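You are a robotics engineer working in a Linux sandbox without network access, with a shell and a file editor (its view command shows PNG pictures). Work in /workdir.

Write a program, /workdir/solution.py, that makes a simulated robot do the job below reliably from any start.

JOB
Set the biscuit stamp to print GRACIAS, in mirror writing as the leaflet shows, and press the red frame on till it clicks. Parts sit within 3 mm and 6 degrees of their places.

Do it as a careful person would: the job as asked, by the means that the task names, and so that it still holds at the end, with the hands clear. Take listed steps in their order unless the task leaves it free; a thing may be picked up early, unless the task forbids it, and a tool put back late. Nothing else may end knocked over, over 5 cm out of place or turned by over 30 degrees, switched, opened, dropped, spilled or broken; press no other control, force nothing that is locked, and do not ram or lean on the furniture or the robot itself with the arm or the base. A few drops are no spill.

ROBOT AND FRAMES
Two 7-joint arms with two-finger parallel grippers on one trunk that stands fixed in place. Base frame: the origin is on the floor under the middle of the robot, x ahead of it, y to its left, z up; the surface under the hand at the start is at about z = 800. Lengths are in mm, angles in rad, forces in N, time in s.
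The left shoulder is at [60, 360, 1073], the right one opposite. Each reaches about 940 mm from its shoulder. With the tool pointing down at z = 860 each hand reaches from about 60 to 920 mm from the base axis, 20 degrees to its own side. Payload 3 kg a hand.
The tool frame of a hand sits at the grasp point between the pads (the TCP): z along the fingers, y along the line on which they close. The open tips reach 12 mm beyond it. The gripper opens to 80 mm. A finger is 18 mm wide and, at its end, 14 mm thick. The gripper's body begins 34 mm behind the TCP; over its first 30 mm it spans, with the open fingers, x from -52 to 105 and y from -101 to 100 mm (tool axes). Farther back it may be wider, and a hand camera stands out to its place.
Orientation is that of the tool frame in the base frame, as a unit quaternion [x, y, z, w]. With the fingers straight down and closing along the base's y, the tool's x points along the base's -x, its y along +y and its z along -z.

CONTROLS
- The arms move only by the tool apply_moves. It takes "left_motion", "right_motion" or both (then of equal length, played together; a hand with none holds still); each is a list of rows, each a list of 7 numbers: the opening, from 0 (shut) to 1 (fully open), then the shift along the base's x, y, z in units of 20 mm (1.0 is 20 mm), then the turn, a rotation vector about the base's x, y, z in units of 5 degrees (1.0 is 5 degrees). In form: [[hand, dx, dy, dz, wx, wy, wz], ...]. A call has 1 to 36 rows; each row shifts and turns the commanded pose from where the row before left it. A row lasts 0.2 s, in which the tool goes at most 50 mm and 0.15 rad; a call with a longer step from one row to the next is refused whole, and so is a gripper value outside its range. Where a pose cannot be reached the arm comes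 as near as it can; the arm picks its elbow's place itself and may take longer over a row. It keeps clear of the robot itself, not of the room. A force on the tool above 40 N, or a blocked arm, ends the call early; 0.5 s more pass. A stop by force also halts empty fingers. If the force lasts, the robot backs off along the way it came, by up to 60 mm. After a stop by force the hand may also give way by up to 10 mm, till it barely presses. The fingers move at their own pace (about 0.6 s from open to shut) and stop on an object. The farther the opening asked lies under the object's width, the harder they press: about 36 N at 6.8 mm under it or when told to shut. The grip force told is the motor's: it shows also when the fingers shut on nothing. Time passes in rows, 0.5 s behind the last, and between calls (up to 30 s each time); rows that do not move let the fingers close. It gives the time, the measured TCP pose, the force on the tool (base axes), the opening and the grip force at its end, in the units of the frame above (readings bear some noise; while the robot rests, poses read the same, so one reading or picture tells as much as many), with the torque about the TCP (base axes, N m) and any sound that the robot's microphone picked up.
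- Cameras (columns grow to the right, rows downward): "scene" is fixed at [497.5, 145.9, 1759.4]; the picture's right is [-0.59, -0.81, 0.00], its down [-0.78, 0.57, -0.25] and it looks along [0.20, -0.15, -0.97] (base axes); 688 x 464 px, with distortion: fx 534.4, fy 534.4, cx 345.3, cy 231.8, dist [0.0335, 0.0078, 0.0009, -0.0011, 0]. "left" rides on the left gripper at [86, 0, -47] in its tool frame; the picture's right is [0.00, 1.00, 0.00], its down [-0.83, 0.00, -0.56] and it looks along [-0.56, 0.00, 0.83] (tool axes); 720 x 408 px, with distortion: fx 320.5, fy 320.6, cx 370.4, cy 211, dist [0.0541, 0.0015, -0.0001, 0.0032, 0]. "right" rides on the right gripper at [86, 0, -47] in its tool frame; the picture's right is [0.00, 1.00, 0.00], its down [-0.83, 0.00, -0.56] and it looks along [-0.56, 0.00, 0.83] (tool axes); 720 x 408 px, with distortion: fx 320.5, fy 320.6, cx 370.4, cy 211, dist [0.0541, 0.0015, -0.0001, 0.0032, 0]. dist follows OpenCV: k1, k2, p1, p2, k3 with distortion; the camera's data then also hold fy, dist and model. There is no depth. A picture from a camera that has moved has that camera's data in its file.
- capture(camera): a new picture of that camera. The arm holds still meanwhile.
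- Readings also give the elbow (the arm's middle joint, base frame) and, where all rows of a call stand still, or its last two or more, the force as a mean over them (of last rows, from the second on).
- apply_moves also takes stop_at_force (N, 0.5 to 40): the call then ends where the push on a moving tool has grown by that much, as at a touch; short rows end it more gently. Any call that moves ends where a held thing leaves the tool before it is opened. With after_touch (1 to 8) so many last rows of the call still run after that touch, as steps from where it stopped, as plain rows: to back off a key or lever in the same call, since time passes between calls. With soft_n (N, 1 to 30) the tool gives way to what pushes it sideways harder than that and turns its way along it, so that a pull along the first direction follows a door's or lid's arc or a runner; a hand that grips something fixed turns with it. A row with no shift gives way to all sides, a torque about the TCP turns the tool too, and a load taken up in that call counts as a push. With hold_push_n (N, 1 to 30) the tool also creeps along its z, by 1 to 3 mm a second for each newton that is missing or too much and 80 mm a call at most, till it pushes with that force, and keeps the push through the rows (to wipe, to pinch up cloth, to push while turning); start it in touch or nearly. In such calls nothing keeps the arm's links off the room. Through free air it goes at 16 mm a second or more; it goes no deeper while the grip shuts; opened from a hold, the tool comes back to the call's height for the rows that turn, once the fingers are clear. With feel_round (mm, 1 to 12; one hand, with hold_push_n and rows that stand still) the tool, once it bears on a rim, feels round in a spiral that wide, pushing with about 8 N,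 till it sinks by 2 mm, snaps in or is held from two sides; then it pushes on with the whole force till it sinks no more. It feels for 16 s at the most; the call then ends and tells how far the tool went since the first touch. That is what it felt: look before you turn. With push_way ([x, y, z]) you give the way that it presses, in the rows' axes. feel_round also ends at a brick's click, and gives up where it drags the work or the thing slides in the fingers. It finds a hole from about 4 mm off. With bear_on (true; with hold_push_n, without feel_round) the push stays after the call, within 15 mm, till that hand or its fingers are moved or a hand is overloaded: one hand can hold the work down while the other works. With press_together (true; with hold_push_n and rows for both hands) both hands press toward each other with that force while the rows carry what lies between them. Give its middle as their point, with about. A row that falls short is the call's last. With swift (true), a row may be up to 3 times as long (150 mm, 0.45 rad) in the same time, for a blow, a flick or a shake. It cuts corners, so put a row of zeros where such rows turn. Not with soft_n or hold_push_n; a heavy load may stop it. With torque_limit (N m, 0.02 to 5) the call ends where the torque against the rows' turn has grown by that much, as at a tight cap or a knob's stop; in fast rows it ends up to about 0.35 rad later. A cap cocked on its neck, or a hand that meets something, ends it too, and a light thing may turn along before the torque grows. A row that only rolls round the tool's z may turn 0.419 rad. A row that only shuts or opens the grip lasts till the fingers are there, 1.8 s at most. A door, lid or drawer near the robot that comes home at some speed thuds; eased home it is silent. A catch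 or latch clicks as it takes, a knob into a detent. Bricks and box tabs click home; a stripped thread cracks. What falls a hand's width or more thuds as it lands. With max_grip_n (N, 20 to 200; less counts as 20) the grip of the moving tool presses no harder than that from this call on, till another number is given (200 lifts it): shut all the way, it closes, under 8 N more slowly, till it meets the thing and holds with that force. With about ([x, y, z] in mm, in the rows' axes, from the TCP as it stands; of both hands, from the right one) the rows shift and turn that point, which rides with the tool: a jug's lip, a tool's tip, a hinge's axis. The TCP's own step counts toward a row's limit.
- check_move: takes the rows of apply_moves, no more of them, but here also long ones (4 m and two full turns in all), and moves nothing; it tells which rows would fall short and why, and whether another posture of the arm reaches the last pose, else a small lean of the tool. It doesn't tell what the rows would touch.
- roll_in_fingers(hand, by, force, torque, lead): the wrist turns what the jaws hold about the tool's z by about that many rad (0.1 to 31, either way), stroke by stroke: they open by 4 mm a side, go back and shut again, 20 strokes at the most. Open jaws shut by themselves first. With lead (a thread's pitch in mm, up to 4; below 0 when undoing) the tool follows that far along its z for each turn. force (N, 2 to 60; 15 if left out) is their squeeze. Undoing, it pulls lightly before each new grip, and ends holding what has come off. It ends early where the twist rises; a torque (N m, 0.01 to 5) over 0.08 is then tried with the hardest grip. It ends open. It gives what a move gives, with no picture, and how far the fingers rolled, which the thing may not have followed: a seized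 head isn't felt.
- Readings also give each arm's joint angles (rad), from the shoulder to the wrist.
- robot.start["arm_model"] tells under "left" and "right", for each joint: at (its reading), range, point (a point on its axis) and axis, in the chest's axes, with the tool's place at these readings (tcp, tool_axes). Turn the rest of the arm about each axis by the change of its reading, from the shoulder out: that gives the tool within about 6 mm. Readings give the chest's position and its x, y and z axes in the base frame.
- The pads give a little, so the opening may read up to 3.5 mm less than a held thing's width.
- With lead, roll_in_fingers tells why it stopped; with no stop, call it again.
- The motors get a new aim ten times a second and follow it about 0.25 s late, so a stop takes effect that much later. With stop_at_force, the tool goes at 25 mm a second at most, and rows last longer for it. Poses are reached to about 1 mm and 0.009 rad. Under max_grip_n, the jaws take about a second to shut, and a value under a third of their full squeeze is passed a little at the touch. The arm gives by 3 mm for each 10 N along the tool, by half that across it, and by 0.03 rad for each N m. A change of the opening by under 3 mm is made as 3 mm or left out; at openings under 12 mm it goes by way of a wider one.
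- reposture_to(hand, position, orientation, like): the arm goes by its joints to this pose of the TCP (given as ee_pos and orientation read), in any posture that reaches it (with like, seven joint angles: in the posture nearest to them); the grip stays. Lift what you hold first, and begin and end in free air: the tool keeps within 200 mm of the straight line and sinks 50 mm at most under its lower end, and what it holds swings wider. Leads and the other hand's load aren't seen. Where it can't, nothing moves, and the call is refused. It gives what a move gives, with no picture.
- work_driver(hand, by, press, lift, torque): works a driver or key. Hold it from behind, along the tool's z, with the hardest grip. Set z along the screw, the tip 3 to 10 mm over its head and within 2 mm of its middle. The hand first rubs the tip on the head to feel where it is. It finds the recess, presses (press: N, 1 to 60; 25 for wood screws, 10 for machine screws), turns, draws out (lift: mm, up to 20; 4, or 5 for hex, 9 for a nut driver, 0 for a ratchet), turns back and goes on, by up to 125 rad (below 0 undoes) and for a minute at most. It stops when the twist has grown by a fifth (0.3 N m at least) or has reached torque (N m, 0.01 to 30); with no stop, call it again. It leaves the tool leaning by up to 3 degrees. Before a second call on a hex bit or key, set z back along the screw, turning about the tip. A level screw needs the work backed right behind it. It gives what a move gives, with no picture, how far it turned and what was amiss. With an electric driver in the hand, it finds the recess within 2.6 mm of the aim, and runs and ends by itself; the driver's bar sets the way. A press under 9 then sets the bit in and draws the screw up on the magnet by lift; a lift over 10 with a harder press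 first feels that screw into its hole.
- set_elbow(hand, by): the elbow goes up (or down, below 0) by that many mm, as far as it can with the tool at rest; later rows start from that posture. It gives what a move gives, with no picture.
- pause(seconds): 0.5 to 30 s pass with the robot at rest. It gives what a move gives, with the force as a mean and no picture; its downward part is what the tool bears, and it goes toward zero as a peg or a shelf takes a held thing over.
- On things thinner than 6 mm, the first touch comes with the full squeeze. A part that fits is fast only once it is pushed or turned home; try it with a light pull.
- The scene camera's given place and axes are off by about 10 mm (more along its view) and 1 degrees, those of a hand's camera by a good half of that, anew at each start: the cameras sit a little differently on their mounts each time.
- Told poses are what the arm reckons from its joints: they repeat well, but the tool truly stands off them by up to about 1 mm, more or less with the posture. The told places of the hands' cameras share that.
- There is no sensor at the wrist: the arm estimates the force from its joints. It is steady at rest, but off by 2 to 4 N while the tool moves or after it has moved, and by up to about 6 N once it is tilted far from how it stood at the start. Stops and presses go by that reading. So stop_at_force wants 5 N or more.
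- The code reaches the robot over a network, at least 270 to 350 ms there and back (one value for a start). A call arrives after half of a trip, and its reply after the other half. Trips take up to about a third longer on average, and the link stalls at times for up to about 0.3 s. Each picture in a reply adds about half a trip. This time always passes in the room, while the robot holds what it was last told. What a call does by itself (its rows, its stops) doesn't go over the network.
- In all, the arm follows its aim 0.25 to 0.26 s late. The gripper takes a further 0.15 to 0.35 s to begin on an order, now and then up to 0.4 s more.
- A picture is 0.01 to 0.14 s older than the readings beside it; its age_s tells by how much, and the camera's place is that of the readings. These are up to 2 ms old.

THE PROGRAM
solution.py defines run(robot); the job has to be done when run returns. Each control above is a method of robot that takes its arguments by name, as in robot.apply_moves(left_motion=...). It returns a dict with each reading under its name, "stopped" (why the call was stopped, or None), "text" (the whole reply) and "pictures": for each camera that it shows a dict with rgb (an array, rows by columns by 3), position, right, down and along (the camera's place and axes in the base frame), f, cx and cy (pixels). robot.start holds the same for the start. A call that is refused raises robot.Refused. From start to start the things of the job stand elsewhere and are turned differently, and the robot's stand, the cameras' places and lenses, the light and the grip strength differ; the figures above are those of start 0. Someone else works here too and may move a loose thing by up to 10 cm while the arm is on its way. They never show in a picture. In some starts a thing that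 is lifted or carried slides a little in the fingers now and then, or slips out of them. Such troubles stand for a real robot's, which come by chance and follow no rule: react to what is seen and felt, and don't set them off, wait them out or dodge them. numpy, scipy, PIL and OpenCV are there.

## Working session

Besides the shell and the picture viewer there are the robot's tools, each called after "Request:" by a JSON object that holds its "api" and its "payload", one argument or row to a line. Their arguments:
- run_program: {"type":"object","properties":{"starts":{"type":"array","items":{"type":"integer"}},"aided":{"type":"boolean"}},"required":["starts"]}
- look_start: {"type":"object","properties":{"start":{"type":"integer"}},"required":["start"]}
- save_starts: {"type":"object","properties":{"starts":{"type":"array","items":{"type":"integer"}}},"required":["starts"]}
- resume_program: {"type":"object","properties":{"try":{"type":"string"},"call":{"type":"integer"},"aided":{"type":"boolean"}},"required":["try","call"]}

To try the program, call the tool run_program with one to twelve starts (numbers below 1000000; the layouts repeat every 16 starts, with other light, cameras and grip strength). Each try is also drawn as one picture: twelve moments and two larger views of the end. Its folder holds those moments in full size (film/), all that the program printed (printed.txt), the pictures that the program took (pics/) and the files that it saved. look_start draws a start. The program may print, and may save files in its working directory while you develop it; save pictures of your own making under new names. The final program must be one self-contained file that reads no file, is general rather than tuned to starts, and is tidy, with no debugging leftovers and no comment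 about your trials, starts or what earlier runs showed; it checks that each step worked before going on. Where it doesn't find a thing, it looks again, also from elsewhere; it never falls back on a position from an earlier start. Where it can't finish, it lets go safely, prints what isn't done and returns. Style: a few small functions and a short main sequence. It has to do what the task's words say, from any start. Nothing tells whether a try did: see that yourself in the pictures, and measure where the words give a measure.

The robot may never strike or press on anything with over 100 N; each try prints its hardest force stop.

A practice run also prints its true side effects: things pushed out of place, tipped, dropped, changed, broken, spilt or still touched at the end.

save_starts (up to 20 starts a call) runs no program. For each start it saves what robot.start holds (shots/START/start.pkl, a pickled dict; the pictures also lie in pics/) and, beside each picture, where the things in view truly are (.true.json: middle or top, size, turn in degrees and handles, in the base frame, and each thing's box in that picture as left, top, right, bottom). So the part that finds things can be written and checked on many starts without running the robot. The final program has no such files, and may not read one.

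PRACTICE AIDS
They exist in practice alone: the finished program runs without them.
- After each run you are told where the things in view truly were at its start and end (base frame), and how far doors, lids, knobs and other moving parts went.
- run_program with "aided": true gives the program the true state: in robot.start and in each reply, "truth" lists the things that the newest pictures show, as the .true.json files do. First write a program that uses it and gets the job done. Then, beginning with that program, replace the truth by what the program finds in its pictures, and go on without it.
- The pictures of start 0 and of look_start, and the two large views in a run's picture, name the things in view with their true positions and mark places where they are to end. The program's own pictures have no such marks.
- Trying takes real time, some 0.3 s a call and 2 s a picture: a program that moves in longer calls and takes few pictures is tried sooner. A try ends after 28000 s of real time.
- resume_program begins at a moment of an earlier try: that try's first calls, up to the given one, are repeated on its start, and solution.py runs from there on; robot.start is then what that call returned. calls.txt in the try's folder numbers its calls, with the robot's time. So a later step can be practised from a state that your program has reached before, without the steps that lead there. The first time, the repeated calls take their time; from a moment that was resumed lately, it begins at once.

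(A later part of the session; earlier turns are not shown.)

Request:
{"api": "run_program", "payload": {
  "starts": [0,3,4,5,6,9,12,13,14],
  "aided": true
}}

```text
start 0: the program ran to its end; ended at 675 s after 267 calls; force stops 0; side effects: none; picture: runs/023_start0/film.png
truly, at the start (base frame, mm): stamp block middle [766.0, -18.0, 831.0], turned -89.0 degrees; letter g tile middle [681.0, -268.0, 812.0], turned -39.0 degrees; letter r tile middle [674.0, 102.0, 824.0], turned 56.0 degrees; letter a tile middle [700.0, -296.0, 812.0], turned -95.0 degrees; letter c tile middle [811.0, 113.0, 824.0], turned -89.0 degrees; letter i tile middle [792.0, -190.0, 824.0], turned -89.0 degrees; letter a tile middle [592.0, 28.0, 824.0], turned 69.0 degrees; letter s tile middle [648.0, -125.0, 824.0], turned -7.0 degrees; stamp frame middle [533.0, 171.0, 816.0], turned 37.0 degrees; letter u tile middle [678.0, 171.0, 824.0], turned -87.0 degrees; wooden biscuit press middle [615.0, 455.0, 843.0], turned 90.0 degrees; letter p tile middle [689.0, -209.0, 824.0], turned 93.0 degrees; letter e tile middle [764.0, 117.0, 824.0], turned -91.0 degrees; dough ball middle [747.0, -305.0, 820.0]; dough ball middle [753.0, -382.0, 820.0]; white thread middle [664.0, -408.0, 801.0]
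truly, at the end (base frame, mm): stamp block middle [767.0, -17.0, 831.0], turned -89.0 degrees; letter g tile middle [768.0, -83.0, 854.0], turned -89.0 degrees; letter r tile middle [768.0, -61.0, 854.0], turned -90.0 degrees; letter a tile middle [768.0, -39.0, 854.0], turned -89.0 degrees; letter c tile middle [768.0, -17.0, 854.0], turned -89.0 degrees; letter i tile middle [767.0, 5.0, 854.0], turned -89.0 degrees; letter a tile middle [767.0, 27.0, 854.0], turned -89.0 degrees; letter s tile middle [767.0, 49.0, 854.0], turned -89.0 degrees; stamp frame middle [767.0, -17.0, 848.0], turned -89.0 degrees; wooden biscuit press middle [615.0, 455.0, 843.0], turned 90.0 degrees; dough ball middle [734.0, -515.0, 818.0]; white thread middle [664.0, -408.0, 801.0]; dough ball middle [778.0, -465.0, 819.0]; dough ball middle [753.0, -382.0, 820.0]; dough ball middle [799.0, -540.0, 820.0]; dough ball middle [774.0, -629.0, 819.0]
Trouble: a part slipped out of the fingers
Trouble: a part slipped out of the fingers
Trouble: the right hand did not get where it should
The frame has clicked on.

start 3: the program ran to its end; ended at 1068 s after 413 calls; force stops 0; side effects: none; picture: runs/023_start3/film.png
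truly, at the start (base frame, mm): stamp block middle [720.0, -70.0, 831.0], turned -90.0 degrees; letter g tile middle [597.0, -128.0, 824.0], turned -117.0 degrees; letter r tile middle [823.0, 33.0, 809.0], turned -25.0 degrees; letter a tile middle [689.0, -233.0, 824.0], turned 71.0 degrees; letter c tile middle [532.0, 110.0, 824.0], turned -32.0 degrees; letter i tile middle [579.0, -320.0, 812.0], turned 88.0 degrees; letter a tile middle [733.0, 133.0, 824.0], turned 103.0 degrees; letter s tile middle [748.0, -281.0, 824.0], turned -73.0 degrees; stamp frame middle [499.0, -145.0, 816.0], turned 88.0 degrees; letter p tile middle [640.0, -260.0, 824.0], turned 92.0 degrees; dough ball middle [697.0, -355.0, 820.0]; wooden biscuit press middle [565.0, 405.0, 843.0], turned 90.0 degrees; dough ball middle [703.0, -433.0, 820.0]; letter u tile middle [635.0, 120.0, 824.0], turned -87.0 degrees; white thread middle [614.0, -458.0, 801.0]; small green board middle [660.0, -70.0, 806.0], turned -90.0 degrees
truly, at the end (base frame, mm): stamp block middle [720.0, -70.0, 831.0], turned -90.0 degrees; letter g tile middle [720.0, -136.0, 854.0], turned -90.0 degrees; letter r tile middle [720.0, -113.0, 854.0], turned -91.0 degrees; letter a tile middle [721.0, -92.0, 854.0], turned -91.0 degrees; letter c tile middle [721.0, -70.0, 854.0], turned -90.0 degrees; letter i tile middle [721.0, -48.0, 854.0], turned 90.0 degrees; letter a tile middle [721.0, -26.0, 854.0], turned -90.0 degrees; letter s tile middle [721.0, -4.0, 854.0], turned -90.0 degrees; stamp frame middle [720.0, -70.0, 848.0], turned -90.0 degrees; wooden biscuit press middle [565.0, 405.0, 843.0], turned 90.0 degrees; dough ball middle [703.0, -433.0, 820.0]; white thread middle [614.0, -458.0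, 801.0]; dough ball middle [684.0, -565.0, 818.0]; dough ball middle [728.0, -515.0, 819.0]; dough ball middle [697.0, -355.0, 820.0]; dough ball middle [772.0, -443.0, 817.0]
Trouble: the letter R is not set
Trouble: the letter R is not set
Trouble: a part is not where it was
The frame has clicked on.

start 4: the program ran to its end; ended at 738 s after 240 calls; force stops 0; side effects: none; picture: runs/023_start4/film.png
truly, at the start (base frame, mm): stamp block middle [720.0, -20.0, 831.0], turned -90.0 degrees; letter g tile middle [728.0, -238.0, 824.0], turned -176.0 degrees; letter r tile middle [763.0, 113.0, 824.0], turned 95.0 degrees; letter a tile middle [576.0, -122.0, 824.0], turned -36.0 degrees; letter c tile middle [656.0, 58.0, 824.0], turned 60.0 degrees; letter i tile middle [779.0, -253.0, 818.0], turned 27.0 degrees; letter a tile middle [758.0, 168.0, 824.0], turned 13.0 degrees; letter s tile middle [602.0, -309.0, 812.0], turned 27.0 degrees; stamp frame middle [563.0, -30.0, 822.0], turned 29.0 degrees; wooden biscuit press middle [565.0, 455.0, 843.0], turned 90.0 degrees; letter u tile middle [635.0, 170.0, 824.0], turned -87.0 degrees; letter p tile middle [640.0, -210.0, 824.0], turned 92.0 degrees; dough ball middle [697.0, -305.0, 820.0]; letter e tile middle [720.0, 115.0, 824.0], turned -91.0 degrees; white thread middle [614.0, -408.0, 801.0]; small green board middle [660.0, -20.0, 806.0], turned -90.0 degrees
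truly, at the end (base frame, mm): stamp block middle [720.0, -20.0, 831.0], turned -90.0 degrees; letter g tile middle [720.0, -86.0, 854.0], turned -90.0 degrees; letter r tile middle [720.0, -64.0, 854.0], turned -90.0 degrees; letter a tile middle [720.0, -42.0, 854.0], turned -90.0 degrees; letter c tile middle [720.0, -19.0, 854.0], turned -90.0 degrees; letter i tile middle [730.0, -345.0, 809.0], turned -96.0 degrees; letter a tile middle [758.0, 168.0, 824.0], turned 13.0 degrees; letter s tile middle [602.0, -309.0, 812.0], turned 27.0 degrees; stamp frame middle [563.0, -30.0, 822.0], turned 29.0 degrees; wooden biscuit press middle [565.0, 455.0, 843.0], turned 90.0 degrees; dough ball middle [684.0, -515.0, 818.0]; dough ball middle [728.0, -465.0, 819.0]; dough ball middle [703.0, -382.0, 820.0]; white thread middle [614.0, -408.0, 801.0]; dough ball middle [749.0, -540.0, 820.0]; weighing scale middle [838.0, 400.0, 858.0], turned 90.0 degrees
Trouble: a part is not where it was
Trouble: a part slipped out of the fingers
Trouble: no tile with the letter I is to be seen
Trouble: no tile with the letter I is to be seen
Trouble: no tile with the letter I is to be seen
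Trouble: no tile with the letter I is to be seen
Not seen in their pockets: I A S
Not done: the frame is not pressed on.

start 5: the program ran to its end; ended at 532 s after 241 calls; force stops 0; side effects: none; picture: runs/023_start5/film.png
truly, at the start (base frame, mm): stamp block middle [720.0, -120.0, 831.0], turned -90.0 degrees; letter g tile middle [577.0, -236.0, 824.0], turned 112.0 degrees; letter r tile middle [787.0, -13.0, 824.0], turned -129.0 degrees; letter a tile middle [647.0, -366.0, 812.0], turned -145.0 degrees; letter c tile middle [655.0, 13.0, 824.0], turned 142.0 degrees; letter i tile middle [783.0, -357.0, 809.0], turned -37.0 degrees; letter a tile middle [544.0, -32.0, 824.0], turned 89.0 degrees; letter s tile middle [781.0, -291.0, 824.0], turned -104.0 degrees; stamp frame middle [478.0, -179.0, 810.0], turned 94.0 degrees; letter p tile middle [640.0, -310.0, 824.0], turned 92.0 degrees; letter u tile middle [635.0, 70.0, 824.0], turned -87.0 degrees; wooden biscuit press middle [565.0, 355.0, 843.0], turned 90.0 degrees; weighing scale middle [838.0, 300.0, 858.0], turned 90.0 degrees; small green board middle [660.0, -120.0, 806.0], turned -90.0 degrees; dough ball middle [697.0, -405.0, 820.0]; letter e tile middle [720.0, 15.0, 824.0], turned -91.0 degrees
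truly, at the end (base frame, mm): stamp block middle [721.0, -119.0, 831.0], turned -90.0 degrees; letter g tile middle [721.0, -185.0, 854.0], turned -90.0 degrees; letter r tile middle [721.0, -163.0, 854.0], turned -90.0 degrees; letter a tile middle [721.0, -75.0, 854.0], turned -90.0 degrees; letter c tile middle [721.0, -119.0, 854.0], turned -90.0 degrees; letter i tile middle [721.0, -97.0, 854.0], turned 90.0 degrees; letter a tile middle [721.0, -141.0, 854.0], turned -90.0 degrees; letter s tile middle [721.0, -53.0, 854.0], turned -90.0 degrees; stamp frame middle [721.0, -119.0, 848.0], turned 90.0 degrees; dough ball middle [703.0, -483.0, 820.0]; dough ball middle [697.0, -405.0, 820.0]; white thread middle [614.0, -508.0, 801.0]; dough ball middle [728.0, -565.0, 819.0]; dough ball middle [684.0, -615.0, 818.0]; dough ball middle [772.0, -493.0, 817.0]; letter p tile middle [640.0, -310.0, 824.0], turned 92.0 degrees
The frame has clicked on.

start 6: the program ran to its end; ended at 577 s after 236 calls; force stops 0; side effects: none; picture: runs/023_start6/film.png
truly, at the start (base frame, mm): stamp block middle [530.0, 70.0, 831.0], turned 90.0 degrees; letter g tile middle [495.0, 254.0, 824.0], turned -1.0 degrees; letter r tile middle [475.0, -13.0, 824.0], turned 153.0 degrees; letter a tile middle [627.0, 326.0, 812.0], turned -113.0 degrees; letter c tile middle [723.0, -91.0, 824.0], turned -53.0 degrees; letter i tile middle [676.0, 337.0, 812.0], turned -5.0 degrees; letter a tile middle [495.0, -141.0, 824.0], turned 77.0 degrees; letter s tile middle [476.0, 320.0, 809.0], turned -146.0 degrees; stamp frame middle [758.0, 197.0, 810.0], turned 87.0 degrees; dough ball middle [553.0, 355.0, 820.0]; letter p tile middle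 [610.0, 260.0, 824.0], turned -88.0 degrees; dough block middle [375.0, 359.0, 811.0]; dough ball middle [547.0, 433.0, 820.0]; dough ball middle [478.0, 443.0, 817.0]; stamp leaflet middle [325.0, 60.0, 933.0], turned 90.0 degrees; letter u tile middle [615.0, -120.0, 824.0], turned 93.0 degrees
truly, at the end (base frame, mm): stamp block middle [531.0, 68.0, 831.0], turned 90.0 degrees; letter g tile middle [531.0, 134.0, 854.0], turned 90.0 degrees; letter r tile middle [531.0, 112.0, 854.0], turned 90.0 degrees; letter a tile middle [531.0, 90.0, 854.0], turned 89.0 degrees; letter c tile middle [531.0, 68.0, 854.0], turned 90.0 degrees; letter i tile middle [531.0, 46.0, 854.0], turned -90.0 degrees; letter a tile middle [531.0, 25.0, 854.0], turned 90.0 degrees; letter s tile middle [531.0, 2.0, 854.0], turned 90.0 degrees; stamp frame middle [531.0, 68.0, 848.0], turned 90.0 degrees; wooden biscuit press middle [685.0, -405.0, 843.0], turned -90.0 degrees; dough ball middle [547.0, 433.0, 820.0]; dough ball middle [566.0, 565.0, 818.0]; dough ball middle [522.0, 515.0, 819.0]; dough ball middle [553.0, 355.0, 820.0]; dough ball middle [478.0, 443.0, 817.0]; dough ball middle [501.0, 591.0, 820.0]
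Trouble: a part is not where it was
The frame has clicked on.

start 9: the program ran to its end; ended at 948 s after 356 calls; force stops 0; side effects: none; picture: runs/023_start9/film.png
truly, at the start (base frame, mm): stamp block middle [770.0, -70.0, 831.0], turned -90.0 degrees; letter g tile middle [630.0, -338.0, 812.0], turned 71.0 degrees; letter r tile middle [623.0, -26.0, 824.0], turned 32.0 degrees; letter a tile middle [680.0, -321.0, 812.0], turned 146.0 degrees; letter c tile middle [803.0, 113.0, 824.0], turned -28.0 degrees; letter i tile middle [797.0, -260.0, 824.0], turned -172.0 degrees; letter a tile middle [816.0, 64.0, 824.0], turned 135.0 degrees; letter s tile middle [686.0, -141.0, 824.0], turned -2.0 degrees; stamp frame middle [557.0, -7.0, 817.0], turned 90.0 degrees; wooden biscuit press middle [615.0, 405.0, 843.0], turned 90.0 degrees; letter p tile middle [690.0, -260.0, 824.0], turned 92.0 degrees; letter u tile middle [685.0, 120.0, 824.0], turned -87.0 degrees; dough ball middle [747.0, -355.0, 820.0]; dough ball middle [753.0, -433.0, 820.0]; weighing scale middle [888.0, 350.0, 858.0], turned 90.0 degrees; white thread middle [664.0, -458.0, 801.0]
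truly, at the end (base frame, mm): stamp block middle [770.0, -70.0, 831.0], turned -90.0 degrees; letter g tile middle [770.0, -136.0, 854.0], turned -90.0 degrees; letter r tile middle [771.0, -114.0, 854.0], turned -90.0 degrees; letter a tile middle [771.0, -92.0, 854.0], turned -90.0 degrees; letter c tile middle [770.0, -70.0, 854.0], turned -90.0 degrees; letter i tile middle [771.0, -48.0, 854.0], turned -90.0 degrees; letter a tile middle [771.0, -26.0, 854.0], turned -90.0 degrees; letter s tile middle [771.0, -4.0, 854.0], turned -90.0 degrees; stamp frame middle [678.0, -60.0, 822.0], turned 90.0 degrees; wooden biscuit press middle [615.0, 405.0, 843.0], turned 90.0 degrees; white thread middle [664.0, -458.0, 801.0]; dough ball middle [753.0, -433.0, 820.0]; dough ball middle [734.0, -565.0, 818.0]; dough ball middle [778.0, -515.0, 819.0]; dough ball middle [747.0, -355.0, 820.0]; dough ball middle [822.0, -443.0, 817.0]
Trouble: a part slipped out of the fingers
Trouble: a part slipped out of the fingers
Trouble: a part is not where it was
Trouble: a part is not where it was
Trouble: no hand can get at a part
Trouble: no hand can get at a part
Not done: the frame is not pressed on.

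start 12: the program ran to its end; ended at 553 s after 224 calls; force stops 0; side effects: none; picture: runs/023_start12/film.png
truly, at the start (base frame, mm): stamp block middle [526.0, 62.0, 831.0], turned 76.0 degrees; letter g tile middle [653.0, 355.0, 812.0], turned 10.0 degrees; letter r tile middle [714.0, 50.0, 824.0], turned 9.0 degrees; letter a tile middle [491.0, 217.0, 824.0], turned -42.0 degrees; letter c tile middle [667.0, -121.0, 824.0], turned 126.0 degrees; letter i tile middle [653.0, 196.0, 824.0], turned -180.0 degrees; letter a tile middle [462.0, -138.0, 824.0], turned 119.0 degrees; letter s tile middle [649.0, 314.0, 812.0], turned 70.0 degrees; stamp frame middle [761.0, 142.0, 819.0], turned 31.0 degrees; letter p tile middle [610.0, 260.0, 824.0], turned -88.0 degrees; dough ball middle [553.0, 355.0, 820.0]; weighing scale middle [412.0, -350.0, 858.0], turned -90.0 degrees; letter e tile middle [530.0, -65.0, 824.0], turned 89.0 degrees; small green board middle [590.0, 70.0, 806.0], turned 90.0 degrees; letter u tile middle [615.0, -120.0, 824.0], turned 93.0 degrees; dough ball middle [547.0, 433.0, 820.0]
truly, at the end (base frame, mm): stamp block middle [527.0, 62.0, 831.0], turned 76.0 degrees; letter g tile middle [543.0, 126.0, 854.0], turned 76.0 degrees; letter r tile middle [538.0, 105.0, 854.0], turned 76.0 degrees; letter a tile middle [533.0, 83.0, 854.0], turned 76.0 degrees; letter c tile middle [526.0, 62.0, 854.0], turned 76.0 degrees; letter i tile middle [521.0, 41.0, 854.0], turned 76.0 degrees; letter a tile middle [516.0, 20.0, 854.0], turned 76.0 degrees; letter s tile middle [510.0, -2.0, 854.0], turned -105.0 degrees; stamp frame middle [527.0, 62.0, 848.0], turned -104.0 degrees; wooden biscuit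 press middle [685.0, -405.0, 843.0], turned -90.0 degrees; dough ball middle [547.0, 433.0, 820.0]; dough ball middle [566.0, 565.0, 818.0]; dough ball middle [522.0, 515.0, 819.0]; dough ball middle [553.0, 355.0, 820.0]; dough ball middle [478.0, 443.0, 817.0]; dough ball middle [501.0, 591.0, 820.0]
truly, parts that move: scale tare key slides from 0 (shut) to 2 (open) mm: -0 at the start, -0 to -0 on the way, -0 at the end
Trouble: a part is not where it was
Trouble: the word is not whole
Not seen in their pockets: G
The frame has clicked on.

start 13: the program ran to its end; ended at 1914 s after 637 calls; force stops 0; side effects: none; picture: runs/023_start13/film.png
truly, at the start (base frame, mm): stamp block middle [813.0, 38.0, 819.0], turned -90.0 degrees; letter g tile middle [603.0, 177.0, 824.0], turned -23.0 degrees; letter r tile middle [733.0, -158.0, 824.0], turned 163.0 degrees; letter a tile middle [658.0, 96.0, 824.0], turned 62.0 degrees; letter c tile middle [776.0, -154.0, 824.0], turned -55.0 degrees; letter i tile middle [648.0, 261.0, 812.0], turned 28.0 degrees; letter a tile middle [485.0, -146.0, 809.0], turned 105.0 degrees; letter s tile middle [544.0, 197.0, 824.0], turned 60.0 degrees; stamp frame middle [807.0, 252.0, 810.0], turned -93.0 degrees; weighing scale middle [462.0, -400.0, 858.0], turned -90.0 degrees; stamp leaflet middle [375.0, 10.0, 933.0], turned 90.0 degrees; letter u tile middle [665.0, -170.0, 824.0], turned 92.0 degrees; dough block middle [425.0, 309.0, 811.0]; dough ball middle [603.0, 305.0, 820.0]; letter e tile middle [580.0, -115.0, 824.0], turned 89.0 degrees; wooden biscuit press middle [735.0, -455.0, 843.0], turned -90.0 degrees
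truly, at the end (base frame, mm): stamp block middle [813.0, 38.0, 819.0], turned -90.0 degrees; letter g tile middle [814.0, 104.0, 842.0], turned 90.0 degrees; letter r tile middle [814.0, 82.0, 842.0], turned 89.0 degrees; letter a tile middle [814.0, 60.0, 842.0], turned 90.0 degrees; letter c tile middle [814.0, 38.0, 842.0], turned 90.0 degrees; letter i tile middle [706.0, 275.0, 812.0], turned 27.0 degrees; letter a tile middle [664.0, -24.0, 824.0], turned -30.0 degrees; letter s tile middle [544.0, 197.0, 824.0], turned 60.0 degrees; stamp frame middle [807.0, 252.0, 810.0], turned -93.0 degrees; dough ball middle [616.0, 515.0, 818.0]; dough ball middle [572.0, 465.0, 819.0]; weighing scale middle [462.0, -400.0, 858.0], turned -90.0 degrees; dough ball middle [551.0, 541.0, 820.0]; wooden biscuit press middle [735.0, -455.0, 843.0], turned -90.0 degrees; dough ball middle [597.0, 383.0, 820.0]; dough ball middle [495.0, 485.0, 819.0]
Trouble: the letter I is not set
Trouble: the letter I is not set
Trouble: the letter I is not set
Trouble: the letter I is not set
Trouble: the letter I is not set
Trouble: no tile with the letter R is to be seen
Not seen in their pockets: R I A S
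Not done: the frame is not pressed on.

start 14: the program ran to its end; ended at 584 s after 244 calls; force stops 0; side effects: none; picture: runs/023_start14/film.png
truly, at the start (base frame, mm): stamp block middle [624.0, -41.0, 831.0], turned 102.0 degrees; letter g tile middle [899.0, -175.0, 824.0], turned 152.0 degrees; letter r tile middle [891.0, 94.0, 824.0], turned -80.0 degrees; letter a tile middle [757.0, -115.0, 824.0], turned -7.0 degrees; letter c tile middle [729.0, 64.0, 824.0], turned -115.0 degrees; letter i tile middle [719.0, -101.0, 824.0], turned -91.0 degrees; letter a tile middle [721.0, 127.0, 824.0], turned -109.0 degrees; letter s tile middle [847.0, -261.0, 812.0], turned -150.0 degrees; stamp frame middle [605.0, -253.0, 817.0], turned -178.0 degrees; letter u tile middle [735.0, 170.0, 824.0], turned -87.0 degrees; letter p tile middle [740.0, -210.0, 824.0], turned 92.0 degrees; letter e tile middle [820.0, 115.0, 824.0], turned -91.0 degrees; wooden biscuit press middle [665.0, 455.0, 843.0], turned 90.0 degrees; dough ball middle [797.0, -305.0, 820.0]
truly, at the end (base frame, mm): stamp block middle [561.0, -40.0, 819.0], turned 90.0 degrees; letter g tile middle [560.0, -106.0, 842.0], turned -90.0 degrees; letter r tile middle [561.0, -84.0, 842.0], turned -90.0 degrees; letter a tile middle [561.0, 4.0, 842.0], turned -91.0 degrees; letter c tile middle [561.0, -40.0, 842.0], turned -90.0 degrees; letter i tile middle [561.0, -18.0, 842.0], turned 90.0 degrees; letter a tile middle [560.0, -62.0, 842.0], turned -90.0 degrees; letter s tile middle [561.0, 26.0, 842.0], turned 90.0 degrees; stamp frame middle [561.0, -40.0, 836.0], turned -90.0 degrees; wooden biscuit press middle [665.0, 455.0, 843.0], turned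 90.0 degrees; white thread middle [714.0, -408.0, 801.0]; dough ball middle [784.0, -515.0, 818.0]; dough ball middle [803.0, -383.0, 820.0]; dough ball middle [828.0, -465.0, 819.0]; dough ball middle [849.0, -541.0, 820.0]; dough ball middle [797.0, -305.0, 820.0]
Trouble: a part is not where it was
The frame has clicked on.
```

```bash
cd /workdir; python3 brief.py 023_start{0,3,4,9} | cut -c1-170
```

```text
== 023_start0

  26/10 S:GEPCASRIUA ()
26/10 G r g22/34  0> 0 at0.9 w21.3 L0.58(-0.2 0.5 p-0) -0.1
42/13 R l g22/34 30>30 at-0.2 w21.3 L0.76(-1.3 1.0 p1) -1.2
59/16 A r g18/30  0> 0 stage at0.1 w17.5
71/18 A r g22/34 20>20 at0.1 w20.9 !stopped in row 6 (right hand): the held thing left
  79/19 T:a part slipped out of the fingers
  104/30 S:EIACPSUA (0 1)
104/30 A r g22/34 10>10 at-0.1 w21.3 L0.51(-0.0 -0.4 p0) 0.8
119/33 C l g22/33! 15>10 stage at0.2 w21.3
131/35 C r g22/34 10>10 at-0.1 w20.9 L0.60(0.0 -0.6 p0) 0.6
147/38 I r g22/34 10>10 at-0.5 w20.9 L0.61(0.2 2.4 p0) 0.5
163/41 A r g22/34 30>40 stage at0.3 w24.7
176/43 A l g22/34 10>10 at0.1 w20.9 !stopped in row 3 (left hand): the held thing left 
  185/44 T:a part slipped out of the fingers
  212/55 S:EAUSP (0 1 2 3 4)
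212/55 A l g22/34 10>10 at-0.6 w21.3 L0.74(-0.1 0.2 p-0) 0.4
228/58 S l g22/34  0> 0 at-0.5 w21.3 L0.79(-2.1 0.9 p-0) -0.1
247/62 frame r g44/56 20>10 at0.1 w43.3 L0.67(0.0 4.5 p0) 1.2 P30F-0.4 P34T-2.2
  266/64 T:the right hand did not get where it should
== 023_start3

  27/10 S:AUPSACIGE? ()
27/10 G r g22/34 10>10 at-0.1 w20.9 L0.61(-0.2 -0.0 p0) 0.7
42/13 DRAG tile ? left 0 [1.7 0.5 14.9 7.8 -29.0 -165.0] [0.0 -30.0 0.0] touch False [0.7 -0.3 1.8 dragged [-0.1 -30.4 1.7 0.0
50/15 DRAG tile ? right 0 [1.7 -0.5 14.9 -7.8 -29.0 165.0] [0.0 -60.0 0.0] touch False [0.2 0.4 1.6 dragged [-0.2 -58.9 1.5 -0.2
58/17 DRAG tile ? right 80 [-23.5 -40.7 12.0 -0.0 -0.0 -30.0] [0.0 -30.0 0.0] touch False [0.7 -0.6 1.3 dragged [0.4 -30.0 1.5 0.2
65/19 DRAG tile ? right 80 [-23.5 -40.7 12.0 -0.0 -0.0 -30.0] [-7.8 29.0 -0.0] touch False [0.1 -0.2 1.8 dragged [-7.3 28.4 1.4 0.2
72/21 DRAG tile ? right 80 [-12.2 -45.4 12.0 -0.0 -0.0 -15.0] [-7.7 -29.0 0.0] touch False [0.2 0.5 1.5 dragged [-6.6 -27.7 1.6 0.4
79/23 DRAG tile ? right 80 [-23.5 -40.7 12.0 -0.0 -0.0 -30.0] [-7.7 -29.0 0.0] touch False [0.2 0.3 1.4 dragged [-7.2 -28.6 1.3 0.3
86/25 DRAG tile ? right 80 [-23.5 -40.7 12.0 -0.0 -0.0 -30.0] [7.7 29.0 -0.0] touch False [-0.4 -0.2 1.6 dragged [7.6 28.4 1.5 -0.1
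93/27 DRAG tile ? right 80 [-23.5 -40.7 12.0 -0.0 -0.0 -30.0] [0.0 -30.0 0.0] touch False [0.2 0.4 1.5 dragged [-0.1 -28.9 1.1 0.5
100/29 DRAG tile ? right 80 [-23.5 -40.7 12.0 -0.0 -0.0 -30.0] [0.0 -30.0 0.0] touch False [1.0 -0.7 1.5 dragged [0.8 -29.7 1.2 0.3
107/31 DRAG tile ? right 80 [-23.5 -40.7 12.0 -0.0 -0.0 -30.0] [-0.0 30.0 -0.0] touch False [0.5 -0.0 1.3 dragged [0.9 29.2 1.2 0.3
  114/33 T:the letter R is not set
  141/44 S:APISUCAE? (0)
141/44 DRAG tile ? right 80 [-23.5 -40.7 12.0 -0.0 -0.0 -30.0] [-0.1 30.0 -0.0] touch False [0.4 -0.1 0.9 dragged [0.5 29.6 0.9 0.0
148/46 DRAG tile ? right 80 [-23.5 -40.7 12.0 -0.0 -0.0 -30.0] [0.1 -30.0 0.0] touch False [0.5 1.2 1.0 dragged [0.8 -28.2 0.4 0.4
155/48 DRAG tile ? right 80 [-23.5 -40.7 12.0 -0.0 -0.0 -30.0] [0.1 -30.0 0.0] touch False [0.6 -0.0 0.9 dragged [-0.2 -30.3 0.5 0.3
162/50 DRAG tile ? right 80 [-33.2 -33.2 12.0 -0.0 -0.0 315.0] [-0.1 30.0 -0.0] touch False [0.4 0.7 0.9 dragged [0.8 29.9 0.8 -0.0
169/52 DRAG tile ? right 80 [-23.5 -40.7 12.0 -0.0 -0.0 -30.0] [0.1 -30.0 0.0] touch False [0.0 0.3 0.9 dragged [0.7 -28.6 0.7 0.2
176/54 DRAG tile ? right 80 [-23.5 -40.7 12.0 -0.0 -0.0 -30.0] [-0.1 30.0 -0.0] touch False [0.7 -0.2 0.9 dragged [0.4 29.9 0.8 0.3
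183/56 DRAG tile ? right 80 [-23.5 -40.7 12.0 -0.0 -0.0 -30.0] [-7.7 -29.0 0.0] touch False [0.8 0.3 0.6 dragged [-6.4 -27.6 0.4 0.5
190/58 DRAG tile ? right 80 [-33.2 -33.2 12.0 -0.0 -0.0 315.0] [0.1 -60.0 0.0] touch False [0.7 -0.2 0.7 dragged [0.7 -60.6 0.6 0.3
197/60 ? r g26/38  0> 0 stage at-0.5 w25.1
209/62 ? r g22/34 40>30 stage at-0.6 w21.1
  220/64 T:the letter R is not set
  248/75 S:APUARISEC (0)
248/75 R r g22/34  0> 0
  250/76 T:a part is not where it was
  278/87 S:ARUIPSECA (0)
278/87 R r g22/34  0> 0 at0.2 w21.1 L0.72(0.0 -0.4 p-0) 8.4 0.6
300/91 A r g22/34 10>10 at-0.2 w21.1 L0.57(-0.4 -0.5 p0) 0.8
315/94 C r g22/34  0> 0 at-0.1 w21.1 L0.62(-0.4 -0.6 p0) 0.6
330/97 I r g22/34  0> 0 at-0.2 w21.1 L0.75(-1.4 0.1 p1) 0.1
345/100 DRAG tile A left 80 [-49.8 6.9 24.7 46.6 -0.1 -105.0] [-42.4 -42.5 0.0] touch False [0.3 0.2 3.5 dragged [-41.8 -41.1 2.9 -0.1
353/102 A l g22/34 30>30 at-0.4 w21.1 L0.66(0.1 -0.2 p-0) 7.4 -0.1
374/106 S r g22/34  0> 0 at-0.1 w21.1 L0.73(-0.3 0.1 p0) 0.4
392/110 frame l g44/56 21>10 at-0.4 w43.1 L0.54(-0.4 1.0 p-0) -0.3 P30T-1.3
== 023_start4

  28/10 S:SUPAREGAIC ()
28/10 G r g22/34  0> 0 at0.5 w21.1 L0.69(0.2 -0.1 p-0) 0.0
44/13 R l g22/30! 20>20 stage at0.1 w20.8
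56/15 R r g22/34 10>10
  59/16 T:a part is not where it was
  85/27 S:AUEARCPIS (0)
85/27 R r g22/34  0> 0 at-0.2 w21.1 L0.68(-0.1 -0.5 p0) 0.4
100/30 A l g22/34  0> 0 at0.0 w21.1 L0.64(-0.1 -0.4 p0) 0.3
116/33 C l g22/34  0> 0 at-0.7 w21.1 L0.70(-0.3 -0.3 p0) 0.5
131/36 I r g18/30!  6>30 stage at-0.5 w17.5 !stopped in row 3 (right hand): the held thing left
  139/37 T:a part slipped out of the fingers
  166/48 S:EUASP (0 1 2 3)
  166/48 T:no tile with the letter I is to be seen
  191/59 S:SUPAE (0 1 2 3)
  191/59 T:no tile with the letter I is to be seen
  214/70 S:PUSAE (0 1 2 3)
  214/70 T:no tile with the letter I is to be seen
  240/81 S:EAUPS (0 1 2 3)
  240/81 T:no tile with the letter I is to be seen
== 023_start9

  25/10 S:IAEACPRSUG ()
25/10 G r g22/34 10>10 at-0.2 w21.0 L0.58(-0.3 -0.3 p-0) 0.2
41/13 R r g22/34  0> 0 at-0.2 w21.0 !stopped in row 3 (right hand): the held thing left
  49/14 T:a part slipped out of the fingers
  76/25 S:IEUAAPCRS (0)
76/25 R r g22/34  0> 0 at-0.4 w21.0 L0.62(-0.3 0.3 p0) 0.4
91/28 A l g18/30 20>20 stage at-0.6 w17.1
103/30 A r g22/34 10>10 at-0.0 w21.0 L0.71(-1.8 0.6 p-1) 2.3
120/33 DRAG tile C left 80 [42.8 -25.9 25.3 20.0 -25.4 -120.0] [-60.0 0.0 0.1] touch False [-0.4 -0.1 3.6 dragged [-60.5 -0.0 2.8 0.3
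128/35 C l g18/30 10>10 stage at-0.5 w17.5
140/37 C r g22/34  0> 0 at-0.5 w21.0 L0.67(-0.1 -0.1 p0) 7.9 -0.1
162/41 I r g22/34  0> 0 at-0.0 w21.0 L0.57(-0.3 -0.1 p0) 0.5
177/44 A r g22/34  0> 0 at0.2 w21.3 L0.62(-0.3 3.1 p-0) 0.4
192/47 S l g22/34 10>10 at-0.4 w21.0 L0.71(-0.1 -0.4 p-0) 8.5 8.9 8.2 8.7 L0.63(0.1 1.9 p-0) 1.1
235/55 frame r g44/56 24>10 at-0.1 w43.0 !stopped in row 7 (right hand): the held thing left
  245/56 T:a part slipped out of the fingers
  269/67 S:EUP (0 1 2 3 4 5 6)
271/68 frame r g44/56  1> 0
  273/69 T:a part is not where it was
  299/80 S:UEP (0 1 2 3 4 5 6)
299/80 block r g56/68 15>10
  301/81 T:a part is not where it was
  327/92 S:EUP (0 1 2 3 4 5 6)
  329/93 T:no hand can get at a part
  353/104 S:EUP (0 1 2 3 4 5 6)
  355/105 T:no hand can get at a part
```

```bash
cd /workdir && python3 brief.py 023_start{5,6,12,14} | cut -c1-170;  python3 brief.py 023_start13 | cut -c1-150 | head -24
```

```text
== 023_start5

  27/10 S:UAERPACSG? ()
27/10 G r g22/34  0> 0 at1.1 w21.0 L0.72(-1.4 -0.4 p-0) 7.8 8.6 0.3
54/15 R l g18/30 10>10 stage at-0.0 w17.4
66/17 R r g22/34 10>10 at-0.2 w21.0 L0.64(-0.3 -0.2 p0) 0.4
82/20 A r g22/34 10>10 at0.3 w21.0 L0.60(-0.3 -0.6 p0) 0.8
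98/23 C r g22/34 10>10 at0.5 w21.0 L0.70(-0.1 -0.2 p0) 0.6
113/26 ? r g23.50/35.50  0> 0 stage at-0.4 w22.8
124/28 ? l g22/34 40>30 stage at-0.2 w21.0
137/30 I r g22/34 10>10 at-0.0 w21.0 L0.64(-0.1 -0.4 p0) 0.6
155/33 A r g18/30 10>10 stage at0.5 w17.1
167/35 A r g22/34 10>10 at-0.0 w21.0 L0.60(-0.2 0.0 p0) 7.8 7.8 -0.3
194/40 S r g18/30 10>10 stage at0.0 w17.4
205/42 S r g22/34 10>10 at0.1 w21.0 L0.50(0.0 0.0 p0) 0.3
222/46 frame r g44/56 10>10 at-0.3 w43.2 L0.69(0.1 0.4 p0) -0.5 P30T-1.9
== 023_start6

  27/10 S:PUGARCIAE? ()
27/10 G r g22/34  0> 0 at0.4 w21.2 L0.79(-1.7 0.3 p0) -0.1
43/13 R l g22/34 10>10 at-0.4 w21.1 L0.68(-2.2 0.5 p1) -0.3
60/16 A l g22/34 10>10 at0.1 w21.1 L0.67(-0.2 -0.5 p0) 7.9 7.6 -0.1
87/21 C r g22/34 10>10 at0.1 w21.1 L0.61(-0.2 -0.8 p0) 0.2
103/24 I l g22/34 10>10 at0.1 w21.1 L0.69(-0.1 -0.4 p0) 0.2
119/27 DRAG tile A right 80 [49.8 -6.9 24.7 -46.6 0.1 75.0] [30.0 51.9 -0.1] touch False [0.1 0.3 2.9 dragged [29.1 51.2 2.0 0.0
127/29 A l g22/34 10>10 at0.2 w21.1 L0.68(-0.3 -0.1 p0) 0.2
143/32 ? l g26/38 20> 0 stage at-0.3 w25.4
154/34 S l g22/34 40>30 stage at0.1 w21.1
166/36 S r g22/34 10>10
  170/37 T:a part is not where it was
  199/48 S:SUEP (0 1 2 3 4 5)
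199/48 S r g22/34 10>10 at-0.2 w21.1 L0.61(-0.1 -0.4 p0) 0.5
216/52 frame l g44/56 10>10 at-0.0 w43.4 L0.73(0.1 0.6 p0) 0.1 P30T-1.7
== 023_start12

  29/10 S:UIAESRAPCG ()
29/10 G l g18/30 10>10 at0.3 w17.0 L0.61(-0.0 0.2 p0) 0.0
44/13 R l g18/30  0> 0 stage at0.0 w17.3
55/15 R r g22/34  0> 0 at-0.3 w21.1 L0.79(-0.1 -0.1 p-0) 0.3
71/18 A r g22/34 10>10 at-0.7 w21.1 L0.77(-1.4 1.1 p1) -0.9
86/21 C r g18/30 20> 0 stage at0.1 w17.3
97/23 C r g22/34 10>10 at-0.4 w21.1 L0.76(-1.1 0.8 p1) -0.9
112/26 I l g22/34 10>10 at0.4 w21.1 L0.62(-0.1 -0.4 p-0) 0.9
128/29 DRAG tile A right 80 [50.0 1.0 25.3 -30.0 -12.0 90.0] [52.0 30.0 0.0] touch False [0.1 0.1 1.7 dragged [51.3 29.7 0.9 -0.2
137/31 A l g22/34 10>10 at-0.3 w21.1 L0.53(0.0 -0.7 p-0) 0.3
154/34 S l g22/34 10>10 at-0.3 w21.1 L0.65(-0.0 -0.1 p0) 0.3
171/38 frame l g44/56  6>10
  174/39 T:a part is not where it was
  201/50 S:EUP (0 1 2 3 4 5 6)
203/51 frame r g44/56 30>30 at-0.0 w43.5 L0.76(0.2 1.5 p0) -0.1 P30T-2.5
  223/54 T:the word is not whole
== 023_start14

  26/10 S:SREAUCGPAI ()
26/10 block l g56/68 10>10 at-0.1 w55.9
37/12 G r g22/34 40>20 stage at-0.6 w21.0
50/14 G l g22/34  0> 0 at0.1 w21.1 L0.60(-0.1 -0.4 p0) 0.3
66/17 R l g18/30 30>10 stage at-0.7 w17.1
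77/19 R l g22/34  0> 0 at0.4 w21.0 L0.70(-0.1 0.4 p-0) -0.4
92/22 A l g22/34 20>20 at-0.0 w21.0 L0.57(-0.0 0.1 p0) -0.8
107/25 C l g22/34 10>10 at0.6 w21.0 L0.56(-0.2 -0.3 p0) 0.2
122/28 I r g18/30  0> 0 stage at-0.4 w17.4
135/30 I l g22/34 10>10 at-0.3 w21.0 L0.57(-0.1 -0.6 p0) 0.4
151/33 A r g22/34  0> 0
  154/34 T:a part is not where it was
  180/45 S:APUES (0 1 2 3 4)
180/45 A r g22/34  0> 0 at0.5 w20.8 L0.48(-0.3 -0.4 p0) 0.5
196/48 S r g22/30! 10>10 stage at-0.3 w21.0
208/50 S r g22/34 10>10 at0.4 w20.8 L0.49(-0.4 -0.5 p0) 0.3
226/54 frame r g44/56 15>10 at-0.7 w43.4 L0.73(0.1 0.7 p-0) -0.5 P30T-1.3
== 023_start13

  28/10 S:EUAISRPGCA ()
28/10 G l g22/34 10>10 at-0.7 w21.1 L0.64(-0.3 -0.6 p0) 1.0
44/13 R r g22/34  0> 0 stage at0.5 w21.1
56/15 R l g22/34 10>10 at0.2 w21.1 L0.58(-0.1 -0.1 p0) 0.7
74/18 A l g22/34 20>20 at-0.2 w21.1 L0.55(-0.1 -0.8 p0) 1.2
90/21 C r g22/34  0> 0 stage at-0.1 w21.1
103/23 C l g22/34 30>30 at-0.5 w21.1 L0.65(-0.2 0.4 p-0) -0.2
119/26 DRAG tile I left 0 [-5.6 0.0 13.9 0.0 15.0 0.0] [26.0 15.0 -0.1] touch False [0.7 -0.1 3.4 dragged [26.4 14.7 3.1 0.1
126/28 DRAG tile I left 0 [-5.6 0.0 13.9 0.0 15.0 0.0] [30.0 -0.1 -0.1] touch False [0.6 -0.0 3.4 dragged [30.2 0.1 3.3 -0.0
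133/30 DRAG tile I left 0 [-5.6 0.0 13.9 0.0 15.0 0.0] [-30.0 0.1 0.1] touch False [0.5 -0.2 3.6 dragged [-28.8 0.0 3.4 -0.1
140/32 DRAG tile I left 0 [-5.6 0.0 13.9 0.0 15.0 0.0] [30.0 -0.1 -0.1] touch False [0.4 0.0 3.3 dragged [30.2 -0.2 3.0 0.1
147/34 DRAG tile I left 0 [-5.6 0.0 13.9 0.0 15.0 0.0] [-30.0 0.1 0.1] touch False [0.8 -0.1 3.1 dragged [-29.2 -0.4 3.2 -0.4
154/36 DRAG tile I left 0 [-5.6 0.0 13.9 0.0 15.0 0.0] [30.0 -0.1 -0.1] touch False [-0.1 0.3 3.1 dragged [29.8 0.1 2.8 0.2
161/38 DRAG tile I left 0 [-5.6 0.0 13.9 0.0 15.0 0.0] [-30.0 0.1 0.1] touch False [-0.0 0.1 3.5 dragged [-28.8 0.1 3.2 0.1
168/40 DRAG tile I left 0 [-5.6 0.0 13.9 0.0 15.0 0.0] [30.0 -0.1 -0.1] touch False [-0.1 0.4 3.2 dragged [29.7 0.1 2.9 -0.3
175/42 DRAG tile I left 0 [-5.6 0.0 13.9 0.0 15.0 0.0] [-29.0 7.8 0.1] touch False [0.2 0.2 3.4 dragged [-28.5 7.1 3.1 0.0
182/44 DRAG tile I left 0 [-5.6 0.0 13.9 0.0 15.0 0.0] [30.0 -0.1 -0.1] touch False [0.3 0.4 3.3 dragged [29.7 0.0 3.2 0.0
  189/46 T:the letter I is not set
  215/57 S:SIUPE? (0 1 2 3)
215/57 DRAG tile I left 0 [-5.6 0.0 13.9 0.0 15.0 0.0] [-30.0 0.0 0.1] touch False [-0.2 0.3 2.7 dragged [-29.5 0.0 3.0 -0.0
222/59 DRAG tile I left 0 [-5.6 0.0 13.9 0.0 15.0 0.0] [26.0 -15.0 -0.1] touch False [0.4 0.1 3.1 dragged [26.3 -15.1 2.6 0.0
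229/61 DRAG tile I left 0 [-5.6 0.0 13.9 0.0 15.0 0.0] [-26.0 15.0 0.1] touch False [1.0 -0.4 3.0 dragged [-25.1 14.9 2.9 -0.0
```

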